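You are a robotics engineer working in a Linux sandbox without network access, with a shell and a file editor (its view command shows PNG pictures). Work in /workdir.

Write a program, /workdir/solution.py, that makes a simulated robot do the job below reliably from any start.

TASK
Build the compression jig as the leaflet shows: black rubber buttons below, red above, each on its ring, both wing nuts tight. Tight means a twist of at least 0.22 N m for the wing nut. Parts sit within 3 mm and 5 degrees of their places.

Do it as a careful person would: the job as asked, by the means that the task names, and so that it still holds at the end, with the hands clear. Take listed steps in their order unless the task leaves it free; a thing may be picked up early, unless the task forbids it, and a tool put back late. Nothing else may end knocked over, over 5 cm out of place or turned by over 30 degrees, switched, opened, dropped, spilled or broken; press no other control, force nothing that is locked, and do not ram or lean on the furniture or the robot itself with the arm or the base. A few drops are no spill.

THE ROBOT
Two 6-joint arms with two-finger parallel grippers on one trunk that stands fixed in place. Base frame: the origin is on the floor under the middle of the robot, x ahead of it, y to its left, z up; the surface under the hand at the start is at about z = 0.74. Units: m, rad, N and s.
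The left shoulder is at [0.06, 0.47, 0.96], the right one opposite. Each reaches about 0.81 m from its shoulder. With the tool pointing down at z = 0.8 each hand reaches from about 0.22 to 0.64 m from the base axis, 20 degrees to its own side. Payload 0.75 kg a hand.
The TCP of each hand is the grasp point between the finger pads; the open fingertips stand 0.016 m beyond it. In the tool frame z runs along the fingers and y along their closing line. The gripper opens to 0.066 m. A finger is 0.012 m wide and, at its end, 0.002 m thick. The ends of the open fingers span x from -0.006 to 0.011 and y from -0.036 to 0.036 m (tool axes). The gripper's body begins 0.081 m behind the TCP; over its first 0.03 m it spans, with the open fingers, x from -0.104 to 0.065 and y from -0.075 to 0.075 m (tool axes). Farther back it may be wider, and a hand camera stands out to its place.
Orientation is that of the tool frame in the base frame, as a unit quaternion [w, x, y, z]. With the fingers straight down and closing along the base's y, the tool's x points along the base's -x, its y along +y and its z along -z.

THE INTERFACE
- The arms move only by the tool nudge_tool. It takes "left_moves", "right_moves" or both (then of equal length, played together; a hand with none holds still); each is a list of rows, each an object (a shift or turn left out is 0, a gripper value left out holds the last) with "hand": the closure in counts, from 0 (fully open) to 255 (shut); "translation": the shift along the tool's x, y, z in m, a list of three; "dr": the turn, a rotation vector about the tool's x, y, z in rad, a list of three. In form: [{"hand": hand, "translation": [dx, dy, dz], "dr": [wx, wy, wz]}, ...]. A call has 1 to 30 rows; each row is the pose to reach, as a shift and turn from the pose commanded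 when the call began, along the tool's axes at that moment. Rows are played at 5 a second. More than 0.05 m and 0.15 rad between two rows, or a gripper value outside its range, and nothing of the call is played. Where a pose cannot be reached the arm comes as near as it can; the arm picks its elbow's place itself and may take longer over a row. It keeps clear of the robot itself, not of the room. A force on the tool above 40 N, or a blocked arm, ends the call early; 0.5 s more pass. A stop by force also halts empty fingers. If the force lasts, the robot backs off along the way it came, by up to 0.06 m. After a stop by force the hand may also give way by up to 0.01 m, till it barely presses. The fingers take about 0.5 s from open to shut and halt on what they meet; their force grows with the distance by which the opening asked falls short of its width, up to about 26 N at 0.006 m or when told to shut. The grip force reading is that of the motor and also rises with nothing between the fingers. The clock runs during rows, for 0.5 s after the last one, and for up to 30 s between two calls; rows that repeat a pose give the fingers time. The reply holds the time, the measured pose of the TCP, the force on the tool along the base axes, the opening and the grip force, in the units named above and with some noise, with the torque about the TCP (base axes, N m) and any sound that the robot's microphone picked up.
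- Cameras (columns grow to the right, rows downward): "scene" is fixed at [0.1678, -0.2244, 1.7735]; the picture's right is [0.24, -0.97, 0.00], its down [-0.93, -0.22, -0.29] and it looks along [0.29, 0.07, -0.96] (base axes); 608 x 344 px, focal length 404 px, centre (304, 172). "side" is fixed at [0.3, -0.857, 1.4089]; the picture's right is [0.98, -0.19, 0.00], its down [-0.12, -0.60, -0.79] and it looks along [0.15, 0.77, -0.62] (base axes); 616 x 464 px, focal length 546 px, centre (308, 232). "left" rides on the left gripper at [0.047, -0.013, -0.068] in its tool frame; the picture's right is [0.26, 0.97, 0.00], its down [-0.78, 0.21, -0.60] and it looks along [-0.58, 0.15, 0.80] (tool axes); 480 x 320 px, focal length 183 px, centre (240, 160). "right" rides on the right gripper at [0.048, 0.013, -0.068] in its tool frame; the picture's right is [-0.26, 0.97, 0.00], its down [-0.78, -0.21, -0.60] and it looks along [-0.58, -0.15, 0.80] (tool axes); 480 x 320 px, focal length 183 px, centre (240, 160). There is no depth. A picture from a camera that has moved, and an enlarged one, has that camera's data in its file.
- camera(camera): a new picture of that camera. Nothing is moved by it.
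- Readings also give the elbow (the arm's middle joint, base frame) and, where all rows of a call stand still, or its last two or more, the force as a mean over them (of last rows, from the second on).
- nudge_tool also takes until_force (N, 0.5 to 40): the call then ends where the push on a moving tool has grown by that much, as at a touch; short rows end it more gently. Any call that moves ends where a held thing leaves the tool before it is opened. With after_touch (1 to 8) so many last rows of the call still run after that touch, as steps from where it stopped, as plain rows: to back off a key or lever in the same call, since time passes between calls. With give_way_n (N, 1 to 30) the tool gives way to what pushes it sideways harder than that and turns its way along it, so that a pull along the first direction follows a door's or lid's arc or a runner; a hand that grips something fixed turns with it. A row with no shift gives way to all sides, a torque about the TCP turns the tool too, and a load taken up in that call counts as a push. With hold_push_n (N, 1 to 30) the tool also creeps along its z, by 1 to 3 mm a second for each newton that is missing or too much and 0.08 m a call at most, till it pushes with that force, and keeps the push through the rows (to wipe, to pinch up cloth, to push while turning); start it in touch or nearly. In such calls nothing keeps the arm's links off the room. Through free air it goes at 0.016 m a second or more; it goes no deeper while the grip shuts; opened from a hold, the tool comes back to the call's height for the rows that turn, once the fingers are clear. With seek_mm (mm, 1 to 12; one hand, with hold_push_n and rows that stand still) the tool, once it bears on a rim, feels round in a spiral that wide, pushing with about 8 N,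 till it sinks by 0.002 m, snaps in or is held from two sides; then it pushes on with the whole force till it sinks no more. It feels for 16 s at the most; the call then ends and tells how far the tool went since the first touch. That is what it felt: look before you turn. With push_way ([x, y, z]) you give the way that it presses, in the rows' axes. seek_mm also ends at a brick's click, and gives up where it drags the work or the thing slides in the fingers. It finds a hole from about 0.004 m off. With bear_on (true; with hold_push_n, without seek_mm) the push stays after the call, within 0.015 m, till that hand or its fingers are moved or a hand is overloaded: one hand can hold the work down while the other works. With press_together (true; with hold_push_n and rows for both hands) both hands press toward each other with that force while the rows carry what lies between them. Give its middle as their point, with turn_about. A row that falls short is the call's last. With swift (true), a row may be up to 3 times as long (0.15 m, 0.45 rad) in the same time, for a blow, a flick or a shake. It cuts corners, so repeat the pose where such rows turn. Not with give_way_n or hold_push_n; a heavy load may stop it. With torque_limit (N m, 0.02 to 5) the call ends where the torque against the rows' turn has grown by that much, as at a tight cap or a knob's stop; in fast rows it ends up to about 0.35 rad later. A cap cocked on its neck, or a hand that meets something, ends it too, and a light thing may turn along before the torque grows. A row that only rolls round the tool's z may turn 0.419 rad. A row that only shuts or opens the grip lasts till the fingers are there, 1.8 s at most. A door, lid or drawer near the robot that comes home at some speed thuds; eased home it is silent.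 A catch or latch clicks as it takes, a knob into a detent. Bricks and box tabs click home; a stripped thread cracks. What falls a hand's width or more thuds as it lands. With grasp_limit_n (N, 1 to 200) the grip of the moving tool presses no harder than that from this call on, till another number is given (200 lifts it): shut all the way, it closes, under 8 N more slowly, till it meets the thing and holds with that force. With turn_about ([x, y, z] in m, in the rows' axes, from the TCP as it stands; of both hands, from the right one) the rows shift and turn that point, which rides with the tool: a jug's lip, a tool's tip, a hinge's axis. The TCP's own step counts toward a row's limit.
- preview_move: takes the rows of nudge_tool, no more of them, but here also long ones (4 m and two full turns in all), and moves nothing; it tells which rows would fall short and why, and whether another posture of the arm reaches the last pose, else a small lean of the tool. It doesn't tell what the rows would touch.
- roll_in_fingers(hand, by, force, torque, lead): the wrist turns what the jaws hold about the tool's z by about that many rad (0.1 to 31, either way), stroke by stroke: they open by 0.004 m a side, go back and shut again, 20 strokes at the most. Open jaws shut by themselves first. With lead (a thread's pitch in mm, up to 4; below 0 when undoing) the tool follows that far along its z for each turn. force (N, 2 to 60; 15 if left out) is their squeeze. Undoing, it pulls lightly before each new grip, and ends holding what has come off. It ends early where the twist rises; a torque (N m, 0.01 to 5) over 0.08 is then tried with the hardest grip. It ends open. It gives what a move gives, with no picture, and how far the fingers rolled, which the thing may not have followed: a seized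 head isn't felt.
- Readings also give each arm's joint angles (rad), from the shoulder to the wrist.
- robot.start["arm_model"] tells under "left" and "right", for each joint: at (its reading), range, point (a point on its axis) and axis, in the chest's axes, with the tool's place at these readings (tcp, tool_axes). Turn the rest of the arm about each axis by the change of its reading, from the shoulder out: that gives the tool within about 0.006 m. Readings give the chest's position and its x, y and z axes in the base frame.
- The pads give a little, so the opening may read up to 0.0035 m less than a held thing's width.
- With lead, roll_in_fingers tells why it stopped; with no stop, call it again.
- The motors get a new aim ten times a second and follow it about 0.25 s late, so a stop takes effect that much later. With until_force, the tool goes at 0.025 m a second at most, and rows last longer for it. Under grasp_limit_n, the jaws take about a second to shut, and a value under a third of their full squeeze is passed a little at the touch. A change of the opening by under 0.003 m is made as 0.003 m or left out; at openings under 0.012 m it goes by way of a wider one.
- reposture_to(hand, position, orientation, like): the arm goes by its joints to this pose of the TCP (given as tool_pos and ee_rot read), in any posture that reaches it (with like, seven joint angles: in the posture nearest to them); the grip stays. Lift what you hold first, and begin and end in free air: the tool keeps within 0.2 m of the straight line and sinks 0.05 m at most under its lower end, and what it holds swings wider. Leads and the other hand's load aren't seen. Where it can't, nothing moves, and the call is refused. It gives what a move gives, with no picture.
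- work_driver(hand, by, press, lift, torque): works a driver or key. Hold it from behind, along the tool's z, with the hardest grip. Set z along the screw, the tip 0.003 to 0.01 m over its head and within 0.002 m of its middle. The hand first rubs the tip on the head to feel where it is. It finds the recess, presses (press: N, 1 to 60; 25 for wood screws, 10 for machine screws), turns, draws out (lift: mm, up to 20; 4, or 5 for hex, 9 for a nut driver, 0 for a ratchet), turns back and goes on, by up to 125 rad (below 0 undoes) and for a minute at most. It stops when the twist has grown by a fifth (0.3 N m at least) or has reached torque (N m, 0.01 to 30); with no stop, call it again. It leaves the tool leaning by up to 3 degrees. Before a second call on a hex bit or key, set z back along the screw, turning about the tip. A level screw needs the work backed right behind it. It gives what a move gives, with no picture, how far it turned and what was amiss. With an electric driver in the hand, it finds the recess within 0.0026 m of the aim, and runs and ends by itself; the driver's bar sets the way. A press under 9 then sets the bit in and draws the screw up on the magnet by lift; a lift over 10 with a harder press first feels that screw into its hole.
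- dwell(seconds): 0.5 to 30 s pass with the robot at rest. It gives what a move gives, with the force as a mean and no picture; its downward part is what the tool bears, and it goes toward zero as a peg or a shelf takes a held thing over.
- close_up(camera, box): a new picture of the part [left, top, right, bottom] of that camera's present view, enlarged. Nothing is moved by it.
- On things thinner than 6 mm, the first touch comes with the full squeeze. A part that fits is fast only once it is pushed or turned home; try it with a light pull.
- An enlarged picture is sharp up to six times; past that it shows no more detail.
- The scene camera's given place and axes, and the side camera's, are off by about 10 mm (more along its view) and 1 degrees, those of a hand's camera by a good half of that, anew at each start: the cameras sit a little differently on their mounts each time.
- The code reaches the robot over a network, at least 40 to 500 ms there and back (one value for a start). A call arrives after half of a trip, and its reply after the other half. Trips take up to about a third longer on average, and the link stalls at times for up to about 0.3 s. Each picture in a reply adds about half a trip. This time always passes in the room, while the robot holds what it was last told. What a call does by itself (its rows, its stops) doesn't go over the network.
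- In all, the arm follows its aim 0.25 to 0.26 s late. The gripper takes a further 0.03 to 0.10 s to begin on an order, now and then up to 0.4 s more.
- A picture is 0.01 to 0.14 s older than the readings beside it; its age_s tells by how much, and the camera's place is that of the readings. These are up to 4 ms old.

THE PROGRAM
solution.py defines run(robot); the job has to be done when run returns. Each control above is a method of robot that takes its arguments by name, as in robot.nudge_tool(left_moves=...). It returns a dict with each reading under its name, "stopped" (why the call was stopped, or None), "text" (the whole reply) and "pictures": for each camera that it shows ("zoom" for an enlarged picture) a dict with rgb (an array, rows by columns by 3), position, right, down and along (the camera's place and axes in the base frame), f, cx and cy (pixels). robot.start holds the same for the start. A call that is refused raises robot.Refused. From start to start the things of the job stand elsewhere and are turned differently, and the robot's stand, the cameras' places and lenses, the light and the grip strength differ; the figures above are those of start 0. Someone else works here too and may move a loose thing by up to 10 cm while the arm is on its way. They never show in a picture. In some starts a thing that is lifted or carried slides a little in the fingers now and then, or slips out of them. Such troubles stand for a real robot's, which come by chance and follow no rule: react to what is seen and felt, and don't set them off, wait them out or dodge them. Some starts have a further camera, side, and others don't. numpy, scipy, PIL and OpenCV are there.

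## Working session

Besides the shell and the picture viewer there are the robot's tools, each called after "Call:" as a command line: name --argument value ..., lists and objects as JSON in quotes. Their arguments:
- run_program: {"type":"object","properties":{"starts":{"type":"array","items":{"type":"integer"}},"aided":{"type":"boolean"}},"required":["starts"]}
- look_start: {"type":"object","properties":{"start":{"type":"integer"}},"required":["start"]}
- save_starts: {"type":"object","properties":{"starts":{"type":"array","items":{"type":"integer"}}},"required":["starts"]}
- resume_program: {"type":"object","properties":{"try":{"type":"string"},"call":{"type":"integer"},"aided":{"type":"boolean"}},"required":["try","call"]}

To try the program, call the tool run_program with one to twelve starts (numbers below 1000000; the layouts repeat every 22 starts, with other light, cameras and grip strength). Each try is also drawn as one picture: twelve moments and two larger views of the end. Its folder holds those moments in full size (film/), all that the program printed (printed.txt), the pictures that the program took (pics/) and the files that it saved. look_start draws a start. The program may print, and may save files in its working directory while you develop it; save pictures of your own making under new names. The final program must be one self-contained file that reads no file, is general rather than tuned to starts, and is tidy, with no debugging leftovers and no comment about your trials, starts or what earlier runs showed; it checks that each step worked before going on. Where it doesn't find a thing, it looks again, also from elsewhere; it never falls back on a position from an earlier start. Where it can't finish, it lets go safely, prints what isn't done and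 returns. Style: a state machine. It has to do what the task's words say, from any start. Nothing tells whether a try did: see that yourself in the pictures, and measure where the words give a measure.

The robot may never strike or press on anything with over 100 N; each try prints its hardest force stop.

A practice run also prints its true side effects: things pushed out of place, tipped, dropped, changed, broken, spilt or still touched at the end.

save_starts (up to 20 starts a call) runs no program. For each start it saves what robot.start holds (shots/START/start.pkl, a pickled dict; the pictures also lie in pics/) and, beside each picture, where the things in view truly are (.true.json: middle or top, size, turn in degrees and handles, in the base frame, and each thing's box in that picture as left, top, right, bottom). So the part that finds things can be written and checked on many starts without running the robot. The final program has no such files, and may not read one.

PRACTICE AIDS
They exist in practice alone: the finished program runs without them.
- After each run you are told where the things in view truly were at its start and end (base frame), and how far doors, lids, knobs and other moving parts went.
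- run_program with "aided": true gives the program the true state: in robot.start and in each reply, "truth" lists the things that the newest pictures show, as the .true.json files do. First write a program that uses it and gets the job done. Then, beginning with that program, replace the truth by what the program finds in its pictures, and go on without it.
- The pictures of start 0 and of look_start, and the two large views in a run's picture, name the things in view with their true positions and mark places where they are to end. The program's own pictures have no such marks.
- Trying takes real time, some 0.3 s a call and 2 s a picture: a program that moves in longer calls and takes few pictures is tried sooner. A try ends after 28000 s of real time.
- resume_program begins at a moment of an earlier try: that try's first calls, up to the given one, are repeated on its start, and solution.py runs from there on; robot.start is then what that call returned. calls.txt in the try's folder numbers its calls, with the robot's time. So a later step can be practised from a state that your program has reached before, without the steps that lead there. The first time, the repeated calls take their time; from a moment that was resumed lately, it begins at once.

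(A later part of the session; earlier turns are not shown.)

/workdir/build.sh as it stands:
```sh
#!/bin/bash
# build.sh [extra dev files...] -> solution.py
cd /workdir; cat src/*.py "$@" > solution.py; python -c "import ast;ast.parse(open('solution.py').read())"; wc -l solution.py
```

```bash
cd /workdir && cat src/80_build.py
```

```text
# ---------------------------------------------------------------- the state machine

PLATE_MASS = 0.5
MOST_SETBACKS = 30
BUTTON_TOLERANCES = np.array([1.25, 1.45, 1.65, 1.9, 2.2]) * MM
BOARD_SPOTS = [(x, y, 0) for x in (-0.1, 0.1) for y in (-0.3, -0.1, 0.1, 0.3)]
JIG_SPOTS = MM * np.array([*((x, 0, STUD_TOP) for x in STUDS),
                           *((x, y, 50) for x in range(-78, 79, 26) for y in (-13, 13))])
THREAD_START, NEARLY_DOWN, NUT_TOUCH, NUT_SEAT = 53 * MM, 47.2 * MM, 45.55 * MM, 45 * MM
CLEAR_OF_WINGS, STROKE_END, WRIST_LIMIT, MOST_STROKES = 52 * MM, 50 * DEG, 155 * DEG, 70
FREE_TWIST, LEAST_TWIST, TIGHT_TWIST = 0.12, 0.30, 0.40
UP_THE_STUD, DOWN_THE_STUD, TIGHT = range(3)


class Thread:
    """Follows a nut down its stud. Its turns are counted, so that many sightings together give its height."""

    LEAD = THREAD_PITCH / (2 * PI)

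    def __init__(self, seat, nut):
        self.seat, self.angle, self.stage, self.gauged = seat, yaw_of(nut), UP_THE_STUD, []
        self.gauge(nut[2, 3] - HUB_HEIGHT * MM)

    @property
    def height(self):
        return np.median(self.gauged[-9:]) + self.LEAD * self.angle

    def turn_to(self, height):
        return (self.height - height) / self.LEAD

    def turn(self, by):
        self.angle -= by
        self.seat.pose = pose([*self.seat.place[:2], self.height + HUB_HEIGHT * MM], spin(2, self.angle))

    def face(self, yaw):
        """Takes in the turn that is seen; a nut lags behind the fingers rather than leads them."""
        self.turn(PI / 4 - (yaw - self.angle + PI / 4) % PI)

    def gauge(self, height):
        self.gauged.append(height - self.LEAD * self.angle)
        self.turn(0)


class Builder:
    """The state machine. Each state does one step, checks it and returns the next state.

    survey -> calibrate -> choose;  choose -> drag | fetch | search_jig | search | screw | finish;
    fetch -> deliver -> set_down | seat;  seat -> inspect;  set_down -> fetch | choose;  all others -> choose.
    A setback in any state leads to recover and a new survey, and too many of them to give_up.
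    """

    def __init__(self, robot):
        self.robot, self.bench = robot, Bench(robot)
        self.arms = [Arm(robot, side) for side in ("left", "right")]
        self.chance = np.random.default_rng(0)
        self.parked, self.calibrated, self.threads = set(), False, {}
        self.route = self.wanted = self.load = self.planned = self.rest = self.pull = self.worker = None
        self.failed_holds, self.corrected = [], []
        self.setbacks = self.drags = self.repeats = self.misses = self.searches = self.strokes = 0

    def run(self):
        state = self.survey
        while state:
            try:
                state = state()
            except (Setback, self.robot.Refused) as setback:
                print(f"setback in {state.__name__}: {setback}")
                self.setbacks += 1
                state = self.recover if self.setbacks <= MOST_SETBACKS else self.give_up

    def note(self, trouble):
        """Counts a step that has to be repeated; too many of them for one part are a setback."""
        self.repeats += 1
        if self.repeats % 8 == 0:
            raise Setback(trouble)

    # moving about

    def cloud(self, arm, opening=None):
        carried = [self.load.points()] if self.load and self.load.arm is arm else []
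        fingers = [finger_points(arm.width), finger_points(opening or arm.width)]
        return np.vstack(fingers + [body_points(arm.side)] + carried)

    def travel(self, arm, goal, opening=None):
        """Takes a hand to a pose over the bench, with the other one out of the way."""
        for other in self.arms:
            if other is not arm:
                self.park(other)
        self.parked.discard(arm)
        self.fly(arm, goal, opening)

    def fly(self, arm, goal, opening=None):
        relief = self.bench.relief() if self.bench.base else Relief([Thing("beam", pose())])
        speed = dict(pace=0.022, turn=0.11) if self.load and self.load.arm is arm else dict(pace=0.035, turn=0.22)
        margin = (22 if self.calibrated else 50) * MM
        arm.travel(goal, relief, self.cloud(arm, opening), margin, opening=opening, **speed)

    def park(self, arm):
        if arm not in self.parked:
            side = -arm.chain.sign
            park = pose([0.22, 0.66 * side, 0.95], spin(2, 50 * DEG * side) @ DOWN)
            if self.load and self.load.arm is arm:
                park[:3, :3] = spin(2, arm.chain.sign * (arm.chain.inverse(park)[0] - arm.q[0])) @ arm.tool[:3, :3]
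            self.fly(arm, park)
            self.parked.add(arm)

    def park_both(self):
        for arm in self.arms:
            self.park(arm)

    def nearest_arm(self, place):
        return min(self.arms, key=lambda arm: norm(arm.chain.shoulder - place))

    def rise(self, arm, by, **options):
        goal = shifted(arm.tool, UP * by)
        arm.go(arm.limited(arm.line(goal)), **options)

    def let_go(self, rise):
        """Opens the fingers just clear of the load and draws them up."""
        arm, grip = self.load.arm, self.load.grip
        self.load, arm.payload = None, 0.0
        arm.play([arm.aim_for(arm.read)] * 3, max(grip.opening, arm.width + 6 * MM))
        self.rise(arm, rise, pace=0.014)

    # looking

    def look_at(self, arm, place, choice):
        """Takes a hand to one of the so many easiest poses from which it sees a place."""
        views = viewpoints(arm, place, self.bench.relief(), 25 * MM)[:choice]
        if not len(views):
            raise Setback(f"the {arm.side} hand cannot get a view of the place")
        self.travel(arm, views[self.chance.integers(len(views))], FULL_OPENING)

    def obstructions(self, arm, tool):
        """What may hide the base from a hand: the parts on it and the hand's load."""
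        carried = [(self.load.shape, tool @ self.load.held)] if self.load and self.load.arm is arm else []
        return [(thing.shape, thing.pose) for thing in self.bench.jig()] + carried

    def lookouts(self, arm, tool, opening, seats=()):
        """Poses near this one, and turned like it, from which the base and some seats are seen; the best first."""
        base, view, fingers = self.bench.base, View(arm.wide, pose()), finger_shapes(opening)[1]
        sideways = (0, -55, 55, -90, 90) if self.load and self.load.kind == "plate" else (0, -45, 45)
        shifts = np.array([(x, y, z) for x in range(-80, 81, 40) for y in sideways for z in (0, 30)]) * MM
        tools = shifted(np.tile(tool, (len(shifts), 1, 1)), shifts @ base.pose[:3, :3].T)
        clear = self.bench.relief().clearance(carry(tools, self.cloud(arm, opening)), coarse=True) > 8 * MM
        q, ranked = arm.chain.inverse(tools), []
        for k in np.flatnonzero(arm.reaches(q) & clear):
            view.camera, view.blockers = tools[k] @ arm.mount, [(fingers, tools[k])]
            others = self.obstructions(arm, tools[k])
            points = view.outline(base.shape, base.pose, others, gap=0)[0]
            stud_tops = len(set(np.sign(points[points[:, 2] > (STUD_TOP - 2) * MM, 0])))
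            extent = np.ptp(points[:, 0]) if len(points) else 0
            shares = [view.share_seen(seat.shape, base.pose @ seat.pose, others) for seat in seats]
            ranked.append((len(points) / 250 + 0.15 * stud_tops + 3 * extent - 2.5 * norm(shifts[k])
                           + 1.5 * min(shares, default=0) - 3 * max(ELBOW_BEND + 0.6 - q[k, 2], 0), k))
        return [tools[k] for _, k in sorted(ranked, reverse=True)] or [tool]

    def sight_base(self, arm, moved=0.0):
        """The pose of the base as this hand sees it; moved is how far it may have gone since it was last seen."""
        base, others = self.bench.base, self.obstructions(arm, arm.tool)
        view = arm.look(carry(base.pose, UP * 20 * MM), 0.1)
        fit = best_fit(view, base.shape, [base.pose], 5 * MM, [1.5 * MM] * 3 + [0.25 * DEG] * 3, others, base.pose,
                       (6, 4, 3, 2, 2), tries=1, level=True)
        if moved or fit.trust < 0.7:
            reach = max(moved, 10 * MM)
            guesses = [twisted(base.pose, np.r_[0, 0, 0, 0, 0, k * reach / 0.4]) for k in sorted(range(-5, 6), key=abs)]
            spread = [6 * MM, 6 * MM, 1.5 * MM, 0.4 * DEG, 0.4 * DEG, 0.1]
            wider = best_fit(view, base.shape, guesses, reach, spread, others)
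            fit = wider if moved or wider.evidence > fit.evidence + 0.1 * fit.count else fit
        if fit.trust < 0.5 or abs(fit.pose[2, 3] - BASE_TOP) > 7 * MM:
            raise Setback("the base is not where it was")
        base.pose = on_board(fit.pose)
        return fit.pose

    def sight_loose(self, arm, thing, again):
        """Updates the pose of a loose part from the hand camera, which may have seen it before.

        Returns how sure that pose is: nothing if the part is not there.
        """
        large = thing.kind == "plate"
        view = arm.look(thing.place, thing.shape.radius + 16 * MM)
        others = [(t.shape, t.pose) for t in [self.bench.base] + self.bench.jig() + self.bench.loose
                  if t is not thing and norm(t.place - thing.place) < 0.2]
        others += [] if large else self.bench.see_rim(view, thing.place, others)
        ground, reaches = self.bench.ground(), (10, 6, 4, 3, 2)
        found = [locate(view, thing.kind, thing.place, (20 if large else 14) * MM, ground, others, reaches)]
        _, fit = found[0]
        if fit and norm(fit.pose[:3, 3] - thing.place) > 3 * MM:
            found.append(locate(view, thing.kind, fit.pose[:3, 3], 6 * MM, ground, others, reaches))
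        if again:
            spread = [2 * MM, 2 * MM, MM, 0.06, 0.06, 0.06]
            fit = best_fit(view, thing.shape, [thing.pose], 6 * MM, spread, others, thing.pose, tries=2, level=True)
            found.append((fit.trust + 0.12 - discolouring(view, thing.kind, fit.pose, others), fit))
        _, fit = max(found, key=lambda entry: entry[0])
        fit = fit and fit.shaken()
        if not fit or fit.trust - discolouring(view, thing.kind, fit.pose, others) < 0.55:
            return 0.0
        corners, ray = carry(fit.pose, thing.shape.corners), fit.pose[:3, 3] - view.eye
        sunk = np.clip(np.quantile(ground.under(corners) - corners[:, 2], 0.9) - MM, 0, 4 * MM)
        thing.pose = shifted(fit.pose, sunk * ray / ray[2] * (thing.kind == "nut"))
        return fit.trust * min(view.share_seen(thing.shape, fit.pose, others) + 0.4 + large, 1)

    def sight_seated(self, arm, base, seat):
        """The part that is on or near a seat, or None if none is to be seen there."""
        view = arm.look(carry(base, seat.place), seat.shape.radius + 10 * MM)
        others = [(s.shape, base @ s.pose) for s in self.bench.built if s is not seat] + [(SHAPES["base"], base)]
        guesses = [base @ seat.pose @ pose(R=R) for R in (headings(12, 180) if seat.kind == "nut" else [np.eye(3)])]
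        spread = [4 * MM, 4 * MM, (0.3 if seat.kind in BUTTONS else 1.5) * MM, DEG, DEG, 0.2]
        fit = best_fit(view, seat.shape, guesses, (7 if seat.kind in BUTTONS else 2) * MM, spread, others, level=True)
        return Thing(seat.kind, fit.pose) if fit.trust > 0.55 else None

    def sight_stack(self, arm, base, seat):
        """The pose of the base, told from the top plate that hides it; it may have turned with the nut on this seat."""
        plate, stud = [s for s in self.bench.built if s.kind == "plate"][-1], pose(seat.place)
        view = arm.look(carry(base, seat.place * [0.6, 1, 0.8]), 70 * MM)
        guesses = [base @ stud @ pose(R=R) @ inv(stud) @ plate.pose for R in spin(2, np.arange(0, -19, -3) * DEG)]
        others = [(s.shape, base @ s.pose) for s in self.bench.built if s.kind in ("washer", "nut")]
        spread = [3 * MM, 3 * MM, 1.5 * MM, 0.3 * DEG, 0.3 * DEG, 0.1]
        fit = best_fit(view, plate.shape, guesses, 8 * MM, spread, others, tries=4, level=True)
        if fit.trust < 0.5:
            raise Setback("the stack is not where it was")
        base = fit.pose @ inv(plate.pose)
        self.bench.base.pose = on_board(base)
        return base

    def sight_nut(self, arm, base, thread):
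        """The pose of a nut on its stud, and how high its underside is, told from the stud that stands out of it."""
        seat = thread.seat
        guess = base @ seat.pose
        view = arm.look(guess[:3, 3], 28 * MM)
        turns = np.r_[0, -12, 12, -24, 24, 40:141:15] * DEG
        guesses = [guess @ pose(UP * rise * MM, R) for rise in (0, -4, -8) for R in spin(2, turns)]
        fit = best_fit(view, seat.shape, guesses, 4 * MM, [2 * MM, 2 * MM, 3 * MM, DEG, DEG, 0.3],
                       [(SHAPES["base"], base)], reaches=(10, 6, 4, 3, 2), tries=6)
        if fit.trust < 0.45:
            raise Setback("the nut is not to be seen on its stud")
        thread.face(yaw_of(inv(base) @ fit.pose))
        nut = pose(fit.pose[:3, 3], base[:3, :3] @ seat.pose[:3, :3])
        stud = max((Fit([(view, SHAPES["stud"], [(seat.shape, nut)])], nut @ pose(UP * rise * MM),
                        [0.2 * MM, 0.2 * MM, MM, 1e-3, 1e-3, 1e-3], reaches=(3, 2, 2)) for rise in np.arange(1.5, 14)),
                   key=lambda fit: fit.trust)
        top = STUD_TOP * MM - (inv(nut) @ stud.pose)[2, 3] if stud.trust > 0.65 else (inv(base) @ nut)[2, 3]
        return nut, top - HUB_HEIGHT * MM

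    # states

    def survey(self):
        self.park_both()
        self.bench.survey(self.load)
        if not self.calibrated:
            return self.calibrate
        if not self.load:
            return self.choose
        seat = self.bench.open_seats()[0]
        due = self.route.goal is not None and seat.kind == self.load.kind and not self.bench.strays()
        goal = self.bench.base.pose @ seat.pose if due else None
        self.route = Route(self.arms, self.bench, self.load.kind, goal, self.chance)
        return self.deliver

    def calibrate(self):
        calibration = Calibration(self.arms, self.bench.base.pose)
        for arm in self.arms:
            tried, mounted = [], False
            while len(calibration.readings(arm)) < 6:
                if len(tried) == 12:
                    raise Setback(f"the {arm.side} hand does not see the base")
                self.travel(arm, calibration.next_view(arm, self.bench.relief(), tried))
                tried.append(arm.q)
                mounted = mounted or fit_mount(arm)
                if mounted:
                    calibration.add_view(arm)
                    self.bench.register(calibration.base)
        self.calibrated = True
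        return self.choose

    def choose(self):
        """Decides what comes next: sliding the base within reach, clearing its way, or the next part."""
        seats = self.bench.open_seats()
        if not seats:
            return self.screw if any(thread.stage != TIGHT for thread in self.threads.values()) else self.finish
        site = Site(self.arms, self.bench)
        if site.shortfall(site.start) > (8 * MM if self.bench.built or self.drags > 4 else 0) and self.drags < 9:
< truncated lines 285-316 >
...= 1
        expected = carry(base.pose, stud)
        self.travel(arm, shifted(tool, UP * 75 * MM), STUD_GRIP.opening)
        self.sight_base(arm)
        tool = shifted(tool, carry(base.pose, stud) - expected)
        arm.settle(shifted(tool, UP * 75 * MM), within=2.5 * MM, height=6 * MM)
        arm.move(tool, pace=0.014)
        arm.settle(tool, within=1.5 * MM, height=3 * MM)
        if not 3 * MM < arm.shut(STUD_GRIP.force) < 12 * MM:
            raise Setback("the stud is not between the fingers")
        start = arm.tool
        goal = shifted(start, np.r_[shift + 5 * MM * unit(shift), 0])
        arm.follow(arm.limited(arm.line(goal)), pace=0.006, free=False)
        arm.play([arm.aim_for(arm.read)] * 2)
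        arm.grip(STUD_GRIP.opening)
        state = state_of(base.pose)
        base.pose = base_at(dragged(state, end, (arm.tool - start)[:2, 3], Site.TRAILS[0]))
        self.rise(arm, 75 * MM, pace=0.014)
        self.sight_base(arm, 40 * MM)
        return self.choose

    def fetch(self):
        """Looks at a wanted part from close by, and from elsewhere if that leaves doubt, and picks it up."""
        seen, sure, vantages = None, 1.0, 0
        for _ in range(8):
            plans = [(*self.route.pick(thing, self.failed_holds, seen), thing) for thing in self.wanted]
            cost, arm, grip, tool, thing = min(plans, key=lambda plan: plan[0])
            if np.isfinite(cost) and sure and (vantages or sure > 0.7 and lean_of(tool) < 37 * DEG):
                step = difference(hover(tool), arm.tool)
                if seen is arm and norm(step[:3]) < 20 * MM and norm(step[3:]) < 22 * DEG:
                    break
                self.travel(arm, hover(tool), grip.opening)
            elif vantages < 1 + bool(seen):
                arm, vantages = arm or self.nearest_arm(thing.place), vantages + 1
                self.look_at(arm, thing.place, 10 * vantages)
            else:
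                self.bench.decoys.append(thing.place.copy())
                self.misses += not sure
                raise Setback(f"the {thing.kind} " + ("cannot be gripped as it lies" if sure else "is not there"))
            sure, self.wanted = self.sight_loose(arm, thing, seen is not None), [thing]
            seen = arm if sure else seen
        else:
            raise Setback(f"no way is found to pick up the {thing.kind}")
        self.misses = 0
        self.failed_holds.append(tool)
        self.take(arm, grip, tool, thing)
        self.failed_holds.pop()
        return self.deliver

    def take(self, arm, grip, tool, thing):
        over = thing.corners[:, 2].max() + 4 * MM - carry(tool, grip.fingers)[:, 2].min()
        arm.move(shifted(tool, UP * over), pace=0.014, opening=grip.opening)
        arm.settle(shifted(tool, UP * over), within=1.2 * MM, height=3 * MM)
        low = shifted(tool, -UP * grip.press)
        arm.move(low, pace=0.006, free=False)
        arm.settle(low, within=1.3 * MM, height=1.0 * MM + grip.press / 2, tries=2, free=False)
        if arm.miss(tool, FINGERTIP)[2] > 1.5 * MM - grip.press / 2:
            arm.nudge(shifted(low, -UP * MM), FINGERTIP, SHORT_REACH, free=False)
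        if arm.miss(tool, FINGERTIP)[2] > 3.5 * MM:
            raise Setback(f"the fingers do not get down to the {thing.kind}")
        arm.shut(grip.force)
        load = Load(arm, grip, thing)
        if not load.is_held():
            raise Setback(f"the fingers have missed the {thing.kind}")
        self.load, arm.payload = load, PLATE_MASS * (thing.kind == "plate")
        self.bench.loose.remove(thing)
        self.rise(arm, 35 * MM, pace=0.01)
        load.sight()

    def deliver(self):
        """Decides whether the load goes to its seat, or down on the board to be gripped anew."""
        load = self.load
        self.planned, self.rest = self.route.put(load.arm, load.grip, load.held, load.doubts < 3)
        return self.seat if self.rest is None else self.set_down

    def set_down(self):
        load, arm = self.load, self.load.arm
        self.travel(arm, shifted(self.planned, UP * 30 * MM))
        load.sight()
        part = self.planned @ load.held
        lowest = min(carry(part, load.shape.corners)[:, 2].min(), carry(self.planned, load.grip.fingers)[:, 2].min())
        tool = shifted(self.planned, np.r_[(self.rest - part)[:2, 3], BOARD_TOP - lowest])
        arm.move(shifted(tool, UP * 6 * MM), pace=0.012)
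        arm.move(shifted(tool, -UP * MM), pace=0.003, free=False)
        if arm.miss(tool, FINGERTIP)[2] > 1.5 * MM:
            arm.nudge(shifted(tool, -UP * MM), FINGERTIP, SHORT_REACH, free=False)
        thing = Thing(load.kind, pose([*load.pose[:2, 3], self.rest[2, 3]], self.rest[:3, :3]))
        self.bench.loose.append(thing)
        self.let_go(HOVER)
        self.note(f"the {thing.kind} does not come to lie as it should")
        if self.route.goal is None:
            return self.choose
        self.wanted = [thing]
        return self.fetch

    def seat(self):
        """Brings the load over its seat, and sets it on its ring or slips it down its stud."""
        load, arm, seat = self.load, self.load.arm, self.bench.open_seats()[0]
        clear = 12 * MM if seat.kind in BUTTONS else STUD_TOP * MM - seat.corners[:, 2].min()
        self.travel(arm, self.lookouts(arm, shifted(self.planned, UP * (clear + 22 * MM)), arm.width)[0])
        seen = load.sight(self.bench.base)
        seating = Seating(load, self.sight_base(arm), seat, self.planned)
        if not seen or seating.swing() > 12 * DEG:
            load.doubts += 1
            return self.deliver
        if norm(seating.miss()[:2]) > 8 * MM:
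            self.travel(arm, seating.tool(clear + 12 * MM))
        if seat.kind in BUTTONS:
            seating.set_on_ring()
        else:
            seating.slip_on(clear)
            seating.slide_down((THREAD_START - seat.corners[:, 2].min()) * (seat.kind == "nut"))
        if seat.kind == "nut":
            self.threads[seat] = Thread(seat, inv(seating.base) @ load.pose)
        self.let_go(max(BASE_TOP + (STUD_TOP + 14) * MM - carry(arm.tool, FINGERTIP)[2], 35 * MM))
        self.bench.built.append(seat)
        self.worker = arm
        return self.inspect

    def inspect(self):
        """Checks the part that was set last, and its neighbours if it is a button; strays count as loose again.

        Buttons may shift under the plates, so they have to start nearer to their rings than the task asks.
        """
        arm, bench, last = self.worker, self.bench, self.bench.built[-1]
        unseen = [seat for seat in bench.built if seat.kind == last.kind] if last.kind in BUTTONS else [last]
        tried = []
        while unseen and len(tried) < 3:
            lookouts = self.lookouts(arm, arm.tool, FULL_OPENING, unseen)
            tried.append(next((T for T in lookouts if all(norm(T - t) > 35 * MM for t in tried)), lookouts[0]))
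            self.travel(arm, tried[-1], FULL_OPENING)
            base = self.sight_base(arm)
            for seat, thing in [(seat, self.sight_seated(arm, base, seat)) for seat in unseen]:
                if thing:
                    unseen.remove(seat)
                    off = norm((carry(inv(base), thing.place) - seat.place)[:2])
                    if seat.kind in BUTTONS and off > BUTTON_TOLERANCES.take(self.corrected.count(seat), mode="clip"):
                        self.corrected.append(seat)
                        bench.built.remove(seat)
                        bench.loose.append(thing)
        if unseen:
            bench.built = [seat for seat in bench.built if seat not in unseen]
            raise Setback(f"the {last.kind} is not to be seen on its seat")
        if last not in bench.built and self.corrected.count(last) > len(BUTTON_TOLERANCES):
            raise Setback(f"the {last.kind} button does not stay on its ring")
        self.repeats = 0
        return self.choose

    def screw(self):
        """Turns a nut by half turns: the first one down to its washer, the second one tight, then the first one tight.

        Squeezed buttons creep while a hand works on the jig, the more so between plates that are not level.
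        In this order the plates stay level and the squeeze comes only with the last two strokes.
        """
        thread = min(self.threads.values(), key=lambda thread: thread.stage)
        floor = NUT_TOUCH if all(other.stage == UP_THE_STUD for other in self.threads.values()) else -np.inf
        seat, hub, base = thread.seat, GRIPS["nut"][0], self.bench.base.pose
        arm = self.nearest_arm(carry(base, seat.place))

        def wrist(tool):
            return arm.chain.sign * arm.chain.inverse(tool)[..., 5]

        def hold(nut, near=None):
            """The grip on the hub with the wrist nearest to an angle, or to where it is."""
            tools = hub.candidates(nut[None], np.zeros(1))[0]
            return tools[abs(wrist(tools) - (wrist(arm.tool) if near is None else near)).argmin()]

        self.travel(arm, shifted(hold(base @ seat.pose, PI / 2 - WRIST_LIMIT), UP * 32 * MM), CLEAR_OF_WINGS)
        base = self.sight_stack(arm, base, seat)
        arm.move(hold(self.sight_nut(arm, base, thread)[0]), pace=0.008)
        while self.strokes < MOST_STROKES:
            self.strokes += 1
            nut, height = self.sight_nut(arm, base, thread)
            thread.gauge(height)
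            base = shifted(base, nut[:3, 3] - carry(base, seat.place))
            arm.settle(hold(nut), within=0.8 * MM, height=1.2 * MM, tries=3)
            if not -5 * MM < arm.shut(hub.force) - hub.width < 3 * MM:
                raise Setback("the hub of the nut is not between the fingers")
            low = min(height, thread.height) < NEARLY_DOWN
            if not low:
                arm.nudge(shifted(arm.tool, -UP * 0.8 * MM), FINGERTIP, SHORT_REACH, free=False)
            tight, base = self.stroke(arm, base, thread, 18 * DEG if low else PI, floor)
            arm.play([arm.aim_for(arm.read)] * 3, CLEAR_OF_WINGS)
            if tight or thread.turn_to(floor) < 3 * DEG:
                self.rise(arm, 35 * MM, pace=0.014)
                if thread.height > NUT_SEAT + 3 * MM:
                    raise Setback("the nut jams before it is down")
                thread.stage = TIGHT if tight else DOWN_THE_STUD
                return self.choose
            arm.roll(wrist(hold(base @ seat.pose, PI / 2 - WRIST_LIMIT)) - wrist(arm.tool))
        return self.give_up

    def stroke(self, arm, base, thread, step, floor):
        """Turns the held nut step by step, no lower than the floor; while it resists, up to the wrist's limit.

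        Returns whether it has come tight, and the pose of the base, which turns along under too much twist.
        """
        twists, heading, slip = [0.0] * 3, yaw_of(base), 0.0
        while True:
            end = WRIST_LIMIT if max(twists[-3:]) > FREE_TWIST else STROKE_END
            room = min(end - arm.chain.sign * arm.q[5], thread.turn_to(floor))
            if room < 3 * DEG:
                return False, base
            angle = min(room, 6 * DEG if slip > 5 * DEG or max(twists) > TIGHT_TWIST else step)
            arm.roll(angle)
            thread.turn(angle)
            twists.append(arm.reading("wrist_torque")[2] - np.median(arm.free_twists))
            if max(twists[-3:]) <= FREE_TWIST:
                arm.free_twists.append(arm.reading("wrist_torque")[2])
                continue
            base = self.sight_stack(arm, base, thread.seat)
            slip = wrap(heading - yaw_of(base))
            if sorted(twists)[-2] > (TIGHT_TWIST if slip < 15 * DEG else LEAST_TWIST):
                return True, base
            if slip > 30 * DEG:
                raise Setback("the base turns before the nut is tight")

    def search_jig(self):
        """Looks from close by for a nut that is cocked on a stud or lies on the jig, whose colour it shares."""
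        base, arm, found = self.bench.base, self.nearest_arm(self.bench.base.place), []
        self.look_at(arm, carry(base.pose, UP * 50 * MM), 10)
        self.sight_base(arm)
        seated = [thing.place for thing in self.bench.jig() if thing.kind == "nut"]
        for spot in carry(base.pose, JIG_SPOTS):
            nut = Thing("nut", pose(spot))
            sure = self.sight_loose(arm, nut, False)
            if sure > 0.62 and all(norm(nut.place - place) > 15 * MM for place in seated):
                found.append((sure, nut))
        if not found:
            return self.search
        self.bench.loose.append(max(found, key=lambda entry: entry[0])[1])
        self.misses = 0
        return self.choose

    def search(self):
        """Looks over the board with a hand camera, a few places at a time, for a part that has not been found."""
        kind, views, self.misses = self.bench.open_seats()[0].kind, [], 0
        spots = [self.bench.base.place, *carry(self.bench.board.pose, BOARD_SPOTS)]
        for _ in range(3):
            spot = spots[self.searches % len(spots)]
            self.searches += 1
            arm = self.nearest_arm(spot)
            for tool in viewpoints(arm, spot, self.bench.relief(), 30 * MM)[:1]:
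                self.travel(arm, tool, FULL_OPENING)
                views.append(arm.look(spot, 0.3))
        self.park_both()
        self.bench.survey(None, views)
        if not any(thing.kind == kind for thing in self.bench.loose):
            raise Setback(f"a {kind} is not to be found")
        return self.choose

    def recover(self):
        """Gets both hands clear, keeping a load that is still held."""
        if self.load and not self.load.is_held():
            self.load.arm.payload, self.load = 0.0, None
        for arm in self.arms:
            if arm not in self.parked:
                if not (self.load and self.load.arm is arm):
                    arm.grip(max(arm.opening, arm.width + 10 * MM))
                if arm.tool[2, 3] < 0.855:
                    self.rise(arm, min(0.87 - arm.tool[2, 3], 90 * MM), pace=0.012)
        return self.survey

    def finish(self):
        self.park_both()
        print("the jig is built and both wing nuts are tight")

    def give_up(self):
        """Puts down what is held, gets the hands clear and tells what is left undone."""
        for step in (self.recover, self.unload, self.recover, self.park_both):
            try:
                step()
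            except (Setback, self.robot.Refused) as setback:
                print(f"setback in giving up: {setback}")
        undone = [f"set a {seat.kind}" for seat in self.bench.open_seats()]
        tight = sum(thread.stage == TIGHT for thread in self.threads.values())
        print("not done:", ", ".join(undone + ["tighten a nut"] * (len(STUDS) - tight)))

    def unload(self):
        if self.load:
            self.route = Route(self.arms, self.bench, self.load.kind, None, self.chance)
            self.deliver()()


def run(robot):
    Builder(robot).run()
```

```bash
cd /workdir && ls runs/050_start324 && wc -l runs/050_start324/calls.txt && sed -n '855,875p' runs/050_start324/calls.txt | cut -c1-260 && cat runs/050_start324/printed.txt && cat dev/mk.sh && ls dev && cat dev/peep.py
```

```text
calls.txt
film
film.png
pics
printed.txt
solution.py
1184 runs/050_start324/calls.txt
855 1624.3 s nudge_tool
856 1625.6 s nudge_tool
857 1627.7 s nudge_tool
858 1629.4 s nudge_tool
859 1629.5 s close_up
860 1629.9 s close_up
861 1634.2 s nudge_tool
862 1634.4 s close_up
863 1634.7 s close_up
864 1637.5 s nudge_tool
865 1637.7 s close_up
866 1639.5 s nudge_tool
867 1642.0 s nudge_tool
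868 1642.9 s nudge_tool
869 1644.4 s nudge_tool
870 1647.6 s nudge_tool
871 1648.5 s nudge_tool
872 1649.9 s nudge_tool
873 1652.6 s nudge_tool
874 1652.8 s close_up
875 1655.4 s nudge_tool
setback in fetch: the spacer is not there
setback in fetch: the spacer is not there
setback in fetch: no way is found to pick up the spacer
setback in fetch: the spacer is not there
setback in fetch: the spacer is not there
setback in fetch: the spacer is not there
setback in fetch: the spacer is not there
setback in fetch: the spacer is not there
setback in seat: the right arm cannot reach its goal
the jig is built and both wing nuts are tight
#!/bin/bash
# mk.sh "setbacks=2,built=5" [run_dir call]
cd /workdir; echo "OPTS.update($1)" > /tmp/opts.py
if [ -n "$2" ]; then python - "$2" "$3" >> /tmp/opts.py <<'P'
import sys,base64,zlib
print("OPTS.update(call=%d,snap=%r)"%(int(sys.argv[2]),base64.b64encode(zlib.compress(open('runs/%s/snap%04d.pkl'%(sys.argv[1],int(sys.argv[2])),'rb').read())).decode()))
P
fi
./build.sh dev/trace.py $EXTRA /tmp/opts.py; python -m pyflakes solution.py 2>/dev/null | head
a1.py
a2.py
a3.py
a4.py
a5.py
a6.py
a7.py
b1.py
b2.py
b3.py
bench0.pkl
bench1.pkl
bench10.pkl
bench11.pkl
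bench12.pkl
bench15.pkl
bench16.pkl
bench18.pkl
bench19.pkl
bench2.pkl
bench3.pkl
bench33.pkl
bench4.pkl
bench46.pkl
bench6.pkl
bench7.pkl
bench8.pkl
bench9.pkl
brief.py
btn.py
btn2.py
btn3.py
c1.py
c2.py
drift.py
e1.py
e2.py
endpeek.py
fit0.py
judge050.py
kin.py
lab.py
lab.sh
lib.py
log5.pkl
m1.py
m2.py
m3.py
m4.py
mk.sh
mock.py
nuth.py
nuts.py
peep.py
plot.py
replay.py
scr.py
seatstat.py
sheet.py
sub.py
t_edge.py
t_first.py
t_held.py
t_loose.py
t_ov.py
t_plan.py
t_seatnut.py
t_seatnut2.py
t_seatnut3.py
t_stud.py
t_survey.py
t_tint.py
t_why.py
tr.sh
trace.py
v1.py
v2.py
v3.py
v4.py
v5.py
v6.py
v7.py
v8.py
watch.py
x1.py
x2.py
x3.py
x4.py
x5.py
x6.py
x_common.py
x_nut.py
x_tips.py


def peepholes(arm, base, relief):
    """Tool poses from which the hand camera looks in under the plates from one side, the best first."""
    middle, fingers = carry(base, UP * 16 * MM), finger_shapes(FULL_OPENING)[1]
    tools = np.array([pose(middle - distance * way - R @ arm.mount[:3, 3], R)
                      for side in yaw_of(base) + np.array([-115, -90, -65, 65, 90, 115]) * DEG
                      for way in spin(2, side) @ spin(1, np.array([22, 28, 34]) * DEG) @ [1, 0, 0]
                      for swing in np.arange(-45, 46, 15) * DEG for lean in np.arange(-45, 1, 15) * DEG
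                      for R in [spin(2, side + swing) @ spin(1, lean) @ DOWN]
                      for distance in (0.17, 0.21, 0.26)])
    q, hand = arm.chain.inverse(tools), np.vstack([finger_points(FULL_OPENING), body_points(arm.side)])
    good = arm.reaches(q, 0.25) & (abs(q[:, 3]) < 1.3) & (relief.clearance(carry(tools, hand), coarse=True) > 18 * MM)
    view, ranked = View(arm.wide, pose()), []
    row = carry(base, np.array([(x, 0, z) for x in range(-50, 51, 10) for z in (0, 33)]) * MM)
    for k in np.flatnonzero(good):
        view.camera, view.blockers = tools[k] @ arm.mount, [(fingers, tools[k])]
        seen = np.mean(view.inside(view.pixels(row), 25) & ~view.hidden(row))
        eye = carry(inv(base), view.eye) - UP * 16 * MM
        ranked.append((3 * seen - norm(eye) / 0.15 + 2 * abs(unit(eye)[1]), k))
    return [tools[k] for _, k in sorted(ranked, reverse=True)]


def under_plates(arm, base, name=None):
    seats = leaflet_seats()
    view = arm.look(carry(base, UP * 16 * MM), 0.085)
    stack = lambda B, skip=None: [(s.shape, B @ s.pose) for s in seats if s is not skip]
    fit = best_fit(view, SHAPES['base'], [twisted(base, np.r_[0, 0, 0, 0, 0, a * DEG]) for a in (0, -3, 3, -6, 6)], 25 * MM, [0.02] * 3 + [0.1] * 3, stack(base), reaches=(14, 10, 6, 4, 3, 2, 2))
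    B = fit.pose; out = []; im = view.rgb.copy()
    for u in view.outline(SHAPES['base'], B, stack(B))[1]: im[int(u[1]), int(u[0])] = (0, 255, 0)
    for s in seats:
        if s.kind in BUTTONS:
            others = stack(B, s) + [(SHAPES['base'], B)]
            f = max((Fit([(view, s.shape, others)], B @ shifted(s.pose, [0, y * MM, 0]), [3 * MM, 3 * MM, .1 * MM, 1e-3, 1e-3, 1e-3], reaches=(4, 3, 2, 2)) for y in range(-10, 11, 2)), key=lambda f: f.evidence)
            out.append('%s%+.0f[%.1f,%.1f]%.2f' % (s.kind[0], s.place[0] / .036, *((carry(inv(B), f.pose[:3, 3]) - s.place)[:2] * 1e3), f.support))
            for u in view.outline(s.shape, f.pose, others)[1]: im[int(u[1]), int(u[0])] = (0, 255, 255)
    if name: cv2.imwrite(name + '.png', im[..., ::-1])
    return B, '%.2f ' % fit.trust + ' '.join(out)
```

```bash
cd /workdir && cat src/40_parts.py && sed -n 1,253p src/70_sight.py
```

```text
# ---------------------------------------------------------------- the parts (sizes in mm)

TABLE, BOARD_TOP = 0.740, 0.752
BASE_TOP = BOARD_TOP + 12 * MM
STUD_X, STUD_TOP, RING_X = 70, 65, 36
STUDS, RINGS = (-STUD_X, STUD_X), (-RING_X, 0, RING_X)
THREAD_PITCH, HUB_HEIGHT = 1.25 * MM, 10
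WING = np.array([[6, -8.7], [14.7, -6], [20, 1], [18.9, 8.5], [12.3, 8.5], [6.2, -1]])
BOARD_HALF = np.array([160, 350]) * MM
BEAM_FRONT, PEG_HEIGHT = 0.195, 8 * MM


def wing(side):
    return Block(*[np.c_[side * WING[:, 0], [y] * 6, WING[:, 1]] for y in (-1.85, 1.85)])


SHAPES = {
    "base": Shape([Block.box(189, 69.5, -11.9, 0)] + [Drum(3.95, 0, STUD_TOP - 1.1, x) for x in STUDS],
                  [((x, 0, 0), 15.6, 1) for x in RINGS] + [((x, 0, STUD_TOP), 3, 0) for x in STUDS]),
    "stud": Shape([Drum(3.95, -12, -1.1)], [((0, 0, 0), 3, 0)]),
    "plate": Shape([Block.box(169.3, 49.5, -4, 4)],
                   [((x, 0, 4), 15.6, 1) for x in RINGS] + [((x, 0, 4), 4.7, 0) for x in STUDS]),
    "spacer": Shape([Drum(10.9, -4.8, 4.8, bore=4.9)]),
    "washer": Shape([Drum(11.5, -2, 2, bore=4.4)]),
    "black": Shape([Drum(14.4, -6, 6)]),
    "red": Shape([Drum(14.4, -6, 6)]),
    "nut": Shape([Drum(8, -HUB_HEIGHT, 0, bore=4.4), wing(1), wing(-1)]),
    "board": Shape([Block.box(*2 * BOARD_HALF / MM, -12, 0)]),
    "rim": Shape([Block.box(2, 160, -12, 0.7, middle=-0.7)]),
    "risers": Shape([Block.box(160, 44, -10, 0)]),
    "peg": Shape([Drum(9, -PEG_HEIGHT / MM, 0)]),
    "leaflet": Shape([Block.box(140 - x, 440, 0, 2.3 * x + 9, middle=70 + x / 2) for x in range(0, 124, 4)]),
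    "beam": Shape([Block.box(2 * BEAM_FRONT / MM, 1220, 0, 850)])}
BOARD_RIM = Shape([], lines=SHAPES["board"].solids[0].lines[4:8])
RIM_LINES = [Shape([], lines=[np.array([[0, -60, z], [0, 60, z]]) * MM for z in levels]) for levels in ((0,), (0, -12))]
STANDS = {"plate": "risers", "washer": "peg"}

# The leaflet's steps: the part, where along the base it goes, and how high its underside then is.
LAYERS = (("spacer", STUDS, 0), ("black", RINGS, 0), ("plate", (0,), 12.5),
          ("spacer", STUDS, 20.5), ("red", RINGS, 20.5), ("plate", (0,), 33),
          ("washer", STUDS, 41), ("nut", STUDS, 45))
BUTTONS = ("black", "red")


class Thing:
    """Something on the bench, or, with its pose given in the base's frame, a seat of the jig."""

    def __init__(self, kind, T):
        self.kind, self.shape, self.pose = kind, SHAPES[kind], T

    @property
    def place(self):
        return self.pose[:3, 3]

    @property
    def corners(self):
        return carry(self.pose, self.shape.corners)


def laid(kind, R, place, level):
    """The pose with the orientation R in which a part touches a level surface at this place."""
    return pose([place[0], place[1], level - (SHAPES[kind].corners @ R[2]).min()], R)


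def leaflet_seats():
    return [Thing(kind, laid(kind, np.eye(3), (x * MM, 0), level * MM)) for kind, row, level in LAYERS for x in row]


class Relief:
    """Height maps of some things, a millimetre to the cell: a fine one, and a coarse one with wide margins."""

    CORNER, SIZE = np.array([-0.1, -0.9]), np.array([1200, 1800])

    def __init__(self, things):
        self.fine, self.coarse = np.full((2, *self.SIZE), TABLE, np.float32)
        solids = [carry(thing.pose, solid.corners) for thing in things for solid in thing.shape.solids]
        for corners in sorted(solids, key=lambda corners: corners[:, 2].max()):
            hull = cv2.convexHull(self.cells(corners)[:, ::-1].astype(np.int32))
            for heights, margin in ((self.fine, 1), (self.coarse, 8)):
                cv2.fillConvexPoly(heights, hull, corners[:, 2].max())
                cv2.polylines(heights, [hull], True, corners[:, 2].max(), 2 * margin)

    def cells(self, points):
        return np.clip(((points[..., :2] - self.CORNER) / MM + 0.5).astype(int), 0, self.SIZE - 1)

    def under(self, points, coarse=False):
        cells = self.cells(points)
        return (self.coarse if coarse else self.fine)[cells[..., 0], cells[..., 1]].astype(float)

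    def clearance(self, points, coarse=False):
        return (points[..., 2] - self.under(points, coarse)).min(-1)


# ---------------------------------------------------------------- seeing with the hands

def viewpoints(arm, target, relief, room):
    """Tool poses from which the hand camera looks at a point with room to spare, the easiest first."""
    turns = np.array([R @ spin(1, lean * DEG) @ spin(0, roll * DEG) @ DOWN
                      for R in headings(20) for lean in (-45, -30, -15, 0, 15, 30) for roll in (-18, 0, 18)])
    ways = turns @ arm.mount[:3, :3] @ unit(np.array([0, -0.25, 1]))
    tools = np.vstack([pose(target - distance * ways - turns @ arm.mount[:3, 3], turns)[ways[:, 2] < -0.6]
                       for distance in (0.2, 0.235, 0.28)])
    q = arm.chain.inverse(tools)
    hand = np.vstack([finger_points(FULL_OPENING), body_points(arm.side)])
    good = (arm.reaches(q, 0.15) & (abs(q[:, 3]) < 1.1) & (abs(q[:, 5]) < 2.2)
            & (relief.clearance(carry(tools, hand), coarse=True) > room))
    eyes = carry(tools[good], arm.mount[None, :3, 3])[:, 0] - target
    cost = norm(eyes, axis=1) / 0.1 - 2 * unit(eyes)[:, 2] + 0.3 * abs(q[good] - arm.q)[:, 3:].sum(1)
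    return tools[good][cost.argsort()]


def best_fit(view, shape, guesses, reach, spread, others=(), anchor=None, reaches=(8, 5, 3, 2), tries=3, level=False):
    """Fits a shape right at the first guess, and unless that is good, at the likeliest poses round all guesses."""
    sights = [(view, shape, others)]
    near = Fit(sights, guesses[0], spread, anchor, (4, 3, 2, 2))
    if near.trust > 0.86:
        return near
    starts = guesses[:1] + [T for _, T in view.search(shape, guesses, reach, others, level)[:tries]]
    far = max((Fit(sights, T, spread, anchor, reaches) for T in starts), key=lambda fit: fit.evidence)
    return (far if far.evidence > near.evidence + 0.04 * near.count else near).shaken()


def fit_mount(arm):
    """Finds where the hand camera sits, from where it sees the fingers at three openings."""
    sights, tip = [], pose(FINGERTIP)
    for opening in (36 * MM, 50 * MM, FULL_OPENING):
        lines = finger_shapes(arm.grip(opening, rows=2))[0].lines
        picture = arm.robot.close_up(camera=arm.side, box=[135, 75, 360, 225])["pictures"]["zoom"]
        sights.append((View(picture, NOMINAL_MOUNT[arm.side]),
                       Shape([], lines=[(a - FINGERTIP, b - FINGERTIP) for a, b in lines]), ()))
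    view, shape, _ = sights[1]
    guesses = [shifted(tip, view.camera[:3, 2] * depth * MM) for depth in range(-12, 13, 3)]
    fits = [Fit(sights, T, [0.01] * 3 + [0.012] * 3, tip, reaches=(10, 6, 4, 3, 2, 2))
            for _, T in view.search(shape, guesses, 18 * MM, level=False, shrink=2)[:3]]
    fit = max(fits, key=lambda fit: fit.trust)
    if fit.trust > 0.7:
        arm.mount = tip @ inv(fit.pose) @ NOMINAL_MOUNT[arm.side]
    return fit.trust > 0.7


class Calibration:
    """Finds the offsets of the arms' joints, and the true place of the base, from views of the base."""

    JOINT_SPREAD = [0.02, 0.02, 0.02, 0.05, 0.05, 0.05]
    MOUNT_SPREAD = [0.5 * MM] * 3 + [0.5 * DEG] * 3
    PLAY = np.diag([0.5 * MM] * 3 + [0.2 * DEG] * 3)

    def __init__(self, arms, base):
        self.arms, self.base, self.surveyed = arms, base, state_of(base)
        self.mounts, self.sightings = {}, []
        self.spread = np.r_[15 * MM, 15 * MM, 2 * DEG, (self.JOINT_SPREAD + self.MOUNT_SPREAD) * len(arms)]
        self.solution = np.zeros(len(self.spread))

    def readings(self, arm):
        return [read for seer, read, *_ in self.sightings if seer is arm]

    def next_view(self, arm, relief, tried):
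        """The easiest view at first, and then the one whose joints are least like those tried before."""
        tools = viewpoints(arm, carry(self.base, UP * 15 * MM), relief, (35 if self.readings(arm) else 50) * MM)[:250]
        if not len(tools):
            raise Setback(f"the {arm.side} hand cannot get a view of the base")
        if not tried:
            return tools[0]
        apart = norm((arm.chain.inverse(tools)[:, None] - tried) * [1, 2, 1.5, 1.3, 1.5, 0.6], axis=-1).min(1)
        return tools[apart.argmax()]

    def add_view(self, arm):
        known = len(self.readings(arm))
        view = arm.look(carry(self.base, UP * 15 * MM), 0.11 if known else 0.15)
        guesses = [twisted(self.base, np.r_[view.camera[:3, 2] * depth * MM, 0, 0, yaw * DEG])
                   for depth in (-14, 0, 14) for yaw in range(-9, 10, 3)]
        fit = best_fit(view, SHAPES["base"], guesses, 0.03 if known else 0.06, [0.02] * 3 + [0.1] * 3,
                       reaches=(14, 10, 6, 4, 3, 2, 2))
        if fit.trust > 0.65:
            self.mounts.setdefault(arm, arm.mount)
            weights = inv(np.linalg.cholesky(4 * inv(fit.information) + self.PLAY ** 2))
            self.sightings.append((arm, arm.read, inv(view.camera) @ fit.pose, weights))
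            self.solution = least_squares(self.misses, self.solution, loss="soft_l1", f_scale=2).x
            self.base, settings = self.unpack(self.solution)
            for seer, (offsets, mount) in settings.items():
                seer.offsets, seer.mount = offsets, mount

    def unpack(self, solution):
        values, settings = solution * self.spread, {}
        for arm, own in zip(self.arms, values[3:].reshape(-1, 12)):
            if arm in self.mounts:
                settings[arm] = own[:6], twisted(pose(FINGERTIP), own[6:]) @ pose(-FINGERTIP) @ self.mounts[arm]
        return base_at(self.surveyed + values[:3]), settings

    def misses(self, solution):
        base, settings = self.unpack(solution)
        return np.concatenate([solution] + [
            weights @ difference(arm.chain.forward(read + settings[arm][0]) @ settings[arm][1] @ T, base)
            for arm, read, T, weights in self.sightings])


class Load:
    """A part in a hand; held is its pose in the tool's frame."""

    def __init__(self, arm, grip, thing):
        self.arm, self.grip, self.kind, self.shape = arm, grip, thing.kind, thing.shape
        self.held, self.doubts = grip.settled(inv(arm.tool) @ thing.pose), 0

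    @property
    def pose(self):
        return self.arm.tool @ self.held

    @property
    def foot(self):
        """The middle of the part's underside, in the tool's frame."""
        heights = self.shape.corners[:, 2]
        return carry(self.held, UP * (heights.min() if self.pose[2, 2] > 0 else heights.max()))

    def points(self):
        low, high = self.shape.corners.min(0), self.shape.corners.max(0)
        grid = np.meshgrid(np.linspace(low[0], high[0], 15), np.linspace(low[1], high[1], 5), [low[2], high[2]])
        return carry(self.held, np.stack(grid, -1).reshape(-1, 3) if self.kind == "plate" else self.shape.corners)

    def is_held(self):
        return -self.grip.slack < self.arm.width - self.grip.width < 3.5 * MM

    def sight(self, nearby=None):
        """Sees how the part lies between the fingers, where it may have slid or swung."""
        if not self.is_held():
            raise Setback(f"the {self.kind} is not in the fingers as it should be")
        view = self.arm.look(self.held[:3, 3], self.shape.radius + 7 * MM, pose())
        swings = (0,) if self.kind in BUTTONS else (0, -4, 4, -9, 9) if self.kind == "plate" else (0, -12, 12, -25, 25)
        guesses = [twisted(self.held, np.r_[0, 0, 0, 0, swing * DEG, 0]) for swing in swings]
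        if self.kind == "nut":
            guesses = [T @ pose(R=R) for T in guesses for R in spin(2, np.array([0, -15, 15]) * DEG)]
        turns = [0.2] * 3 if self.kind == "nut" else [0.02] * 3 if self.kind in BUTTONS else [0.06, 0.3, 0.06]
        spread = [3 * MM, 0.5 * MM, 2 * MM] + turns
        others = [(nearby.shape, inv(self.arm.tool) @ nearby.pose)] if nearby else []
        fit = best_fit(view, self.shape, guesses, 6 * MM, spread, others, self.held, (12, 8, 5, 3, 2, 2), tries=5)
        if fit.trust > 0.45:
            self.held = fit.pose
        return fit.trust > 0.45


class Seating:
    """The fine moves that bring a load to a seat of the base, as that hand has just seen it."""

    def __init__(self, load, base, seat, planned):
        self.load, self.arm, self.base, self.seat, self.planned = load, load.arm, base, seat, planned
        self.offset = np.zeros(3)

    def tool(self, height):
        """The tool pose near the planned one that holds the part upright, so high over its seat."""
        part = levelled(inv(self.base) @ self.planned @ self.load.held)
        if self.seat.kind == "plate":
            part = twisted(part, np.r_[0, 0, 0, 0, 0, -wrap(yaw_of(part), PI)])
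        return self.base @ pose(self.seat.place + self.offset + UP * height, part[:3, :3]) @ inv(self.load.held)

    def miss(self):
        """Where the part is, relative to its seat."""
        return carry(inv(self.base), self.load.pose[:3, 3]) - self.seat.place

    def swing(self):
        """How far the tool has to turn from its planned pose to hold the part upright."""
        return norm(difference(self.tool(0), self.planned)[3:])

    def overreach(self):
        """How far the fingertips stand out below the part."""
        tool = self.tool(0)
        lowest = carry(tool, finger_points(self.arm.width))[:, 2].min()
        return max(carry(tool, self.load.foot)[2] - lowest, 0)

    def set_on_ring(self):
        arm, load = self.arm, self.load
        arm.move(self.tool(self.overreach() + 6 * MM), pace=0.01)
        load.sight(Thing("base", self.base))
        for _ in range(3):
            rest = self.overreach()
            arm.settle(self.tool(rest + 4.5 * MM), load.foot, within=1.0 * MM, height=3 * MM, tries=3)
            arm.nudge(self.tool(rest + 0.5 * MM), load.foot, SHORT_REACH, pace=0.003, free=False)
            arm.settle(self.tool(rest + 0.5 * MM), load.foot, within=0.5 * MM, height=1.5 * MM, tries=3, free=False)
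            load.sight(Thing("base", self.base))
            if norm(self.miss()[:2]) < 0.85 * MM and self.miss()[2] < rest + 3.5 * MM:
                return
        if norm(self.miss()[:2]) > 2 * MM or self.miss()[2] > rest + 5 * MM:
            raise Setback(f"the {load.kind} button does not go to its ring")

    def is_on(self, top):
        """Whether the stud is well inside the part's hole, or both studs if it is a plate."""
        if self.miss()[2] > top - 3.2 * MM:
            return False
        self.load.sight(Thing("base", self.base))
        span = STUD_X * MM if self.load.kind == "plate" else 5 * MM
        return self.miss()[2] + span * np.sin(lean_of(inv(self.base) @ self.load.pose)) < top - 3.2 * MM

    @staticmethod
    def likeliest(failures):
        """Where the stud most likely is, from where it was seen, given the places at which the part did not sink."""
        spots = np.mgrid[-4:4.1:0.5, -4:4.1:0.5].reshape(2, -1).T * MM
        odds = np.exp(-(norm(spots, axis=1) / (2.5 * MM)) ** 2)
        for failure in failures:
            odds *= 1 - 0.8 * np.exp(-(norm(spots - failure, axis=1) / (1.4 * MM)) ** 2)
        return spots[odds.argmax()]

    def stir(self, goal, radius, twist):
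        """Moves the part in a small circle while it bears on the stud."""
        angles, hub = np.arange(10) * PI / 4, pose(carry(goal, self.load.foot))
        rounds = pose(radius * spin(2, angles)[..., 0], spin(2, twist * np.sin(1.6 * angles)))
        tools = np.vstack([hub @ rounds @ inv(hub) @ goal, [goal]])
        self.arm.go(self.arm.limited(self.arm.chain.inverse(tools)), pace=radius, free=False)

    def slip_on(self, top):
        """Bears the part lightly on the stud's top, at one likely place after another, till it sinks."""
        arm, load = self.arm, self.load
        heavy, failures, drift = load.kind == "plate", [], np.zeros(2)
        for attempt in range(6):
            self.offset[:2] = self.likeliest(failures) - drift
            arm.move(self.tool(top + 7 * MM), pace=0.01)
            if not load.sight(Thing("base", self.base)):
                raise Setback(f"the {load.kind} is not to be seen in the fingers")
            if self.swing() > 20 * DEG:
                raise Setback(f"the {load.kind} has swung round in the fingers")
            arm.settle(self.tool(top + 4 * MM), load.foot, within=(1.0 if heavy else 0.6) * MM, height=2.5 * MM,
                       tries=4)
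            goal = self.tool(top - (9 if heavy else 6) * MM)
            arm.nudge(goal, load.foot, SHORT_REACH, pace=0.0025, free=False)
            if self.is_on(top):
                return
            failures.append(self.miss()[:2])
            drift += (np.clip(failures[-1] - self.offset[:2], -2 * MM, 2 * MM) - drift) / (attempt + 1.5)
            for radius in () if load.kind == "nut" else (2.5 * MM, 4 * MM):
                self.stir(goal, radius, heavy * (-1) ** attempt * radius / 0.12)
                if self.is_on(top):
                    return
        raise Setback(f"the {load.kind} does not go onto the stud")

    def slide_down(self, rest):
        arm, load = self.arm, self.load
        rest += self.overreach()
        self.offset = self.miss() * [0.5, 0.5, 0]
        for _ in range(4):
            arm.move(self.tool(rest - 1.5 * MM), pace=0.005, free=False)
            if self.miss()[2] < rest + 3 * MM and load.kind != "plate":
                return
            load.sight()
            if self.miss()[2] < rest + 3 * MM and lean_of(inv(self.base) @ load.pose) < 3 * DEG:
                return
            arm.move(self.tool(self.miss()[2] + 2 * MM), pace=0.003, free=False)
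        raise Setback(f"the {load.kind} sticks on its way down")
```

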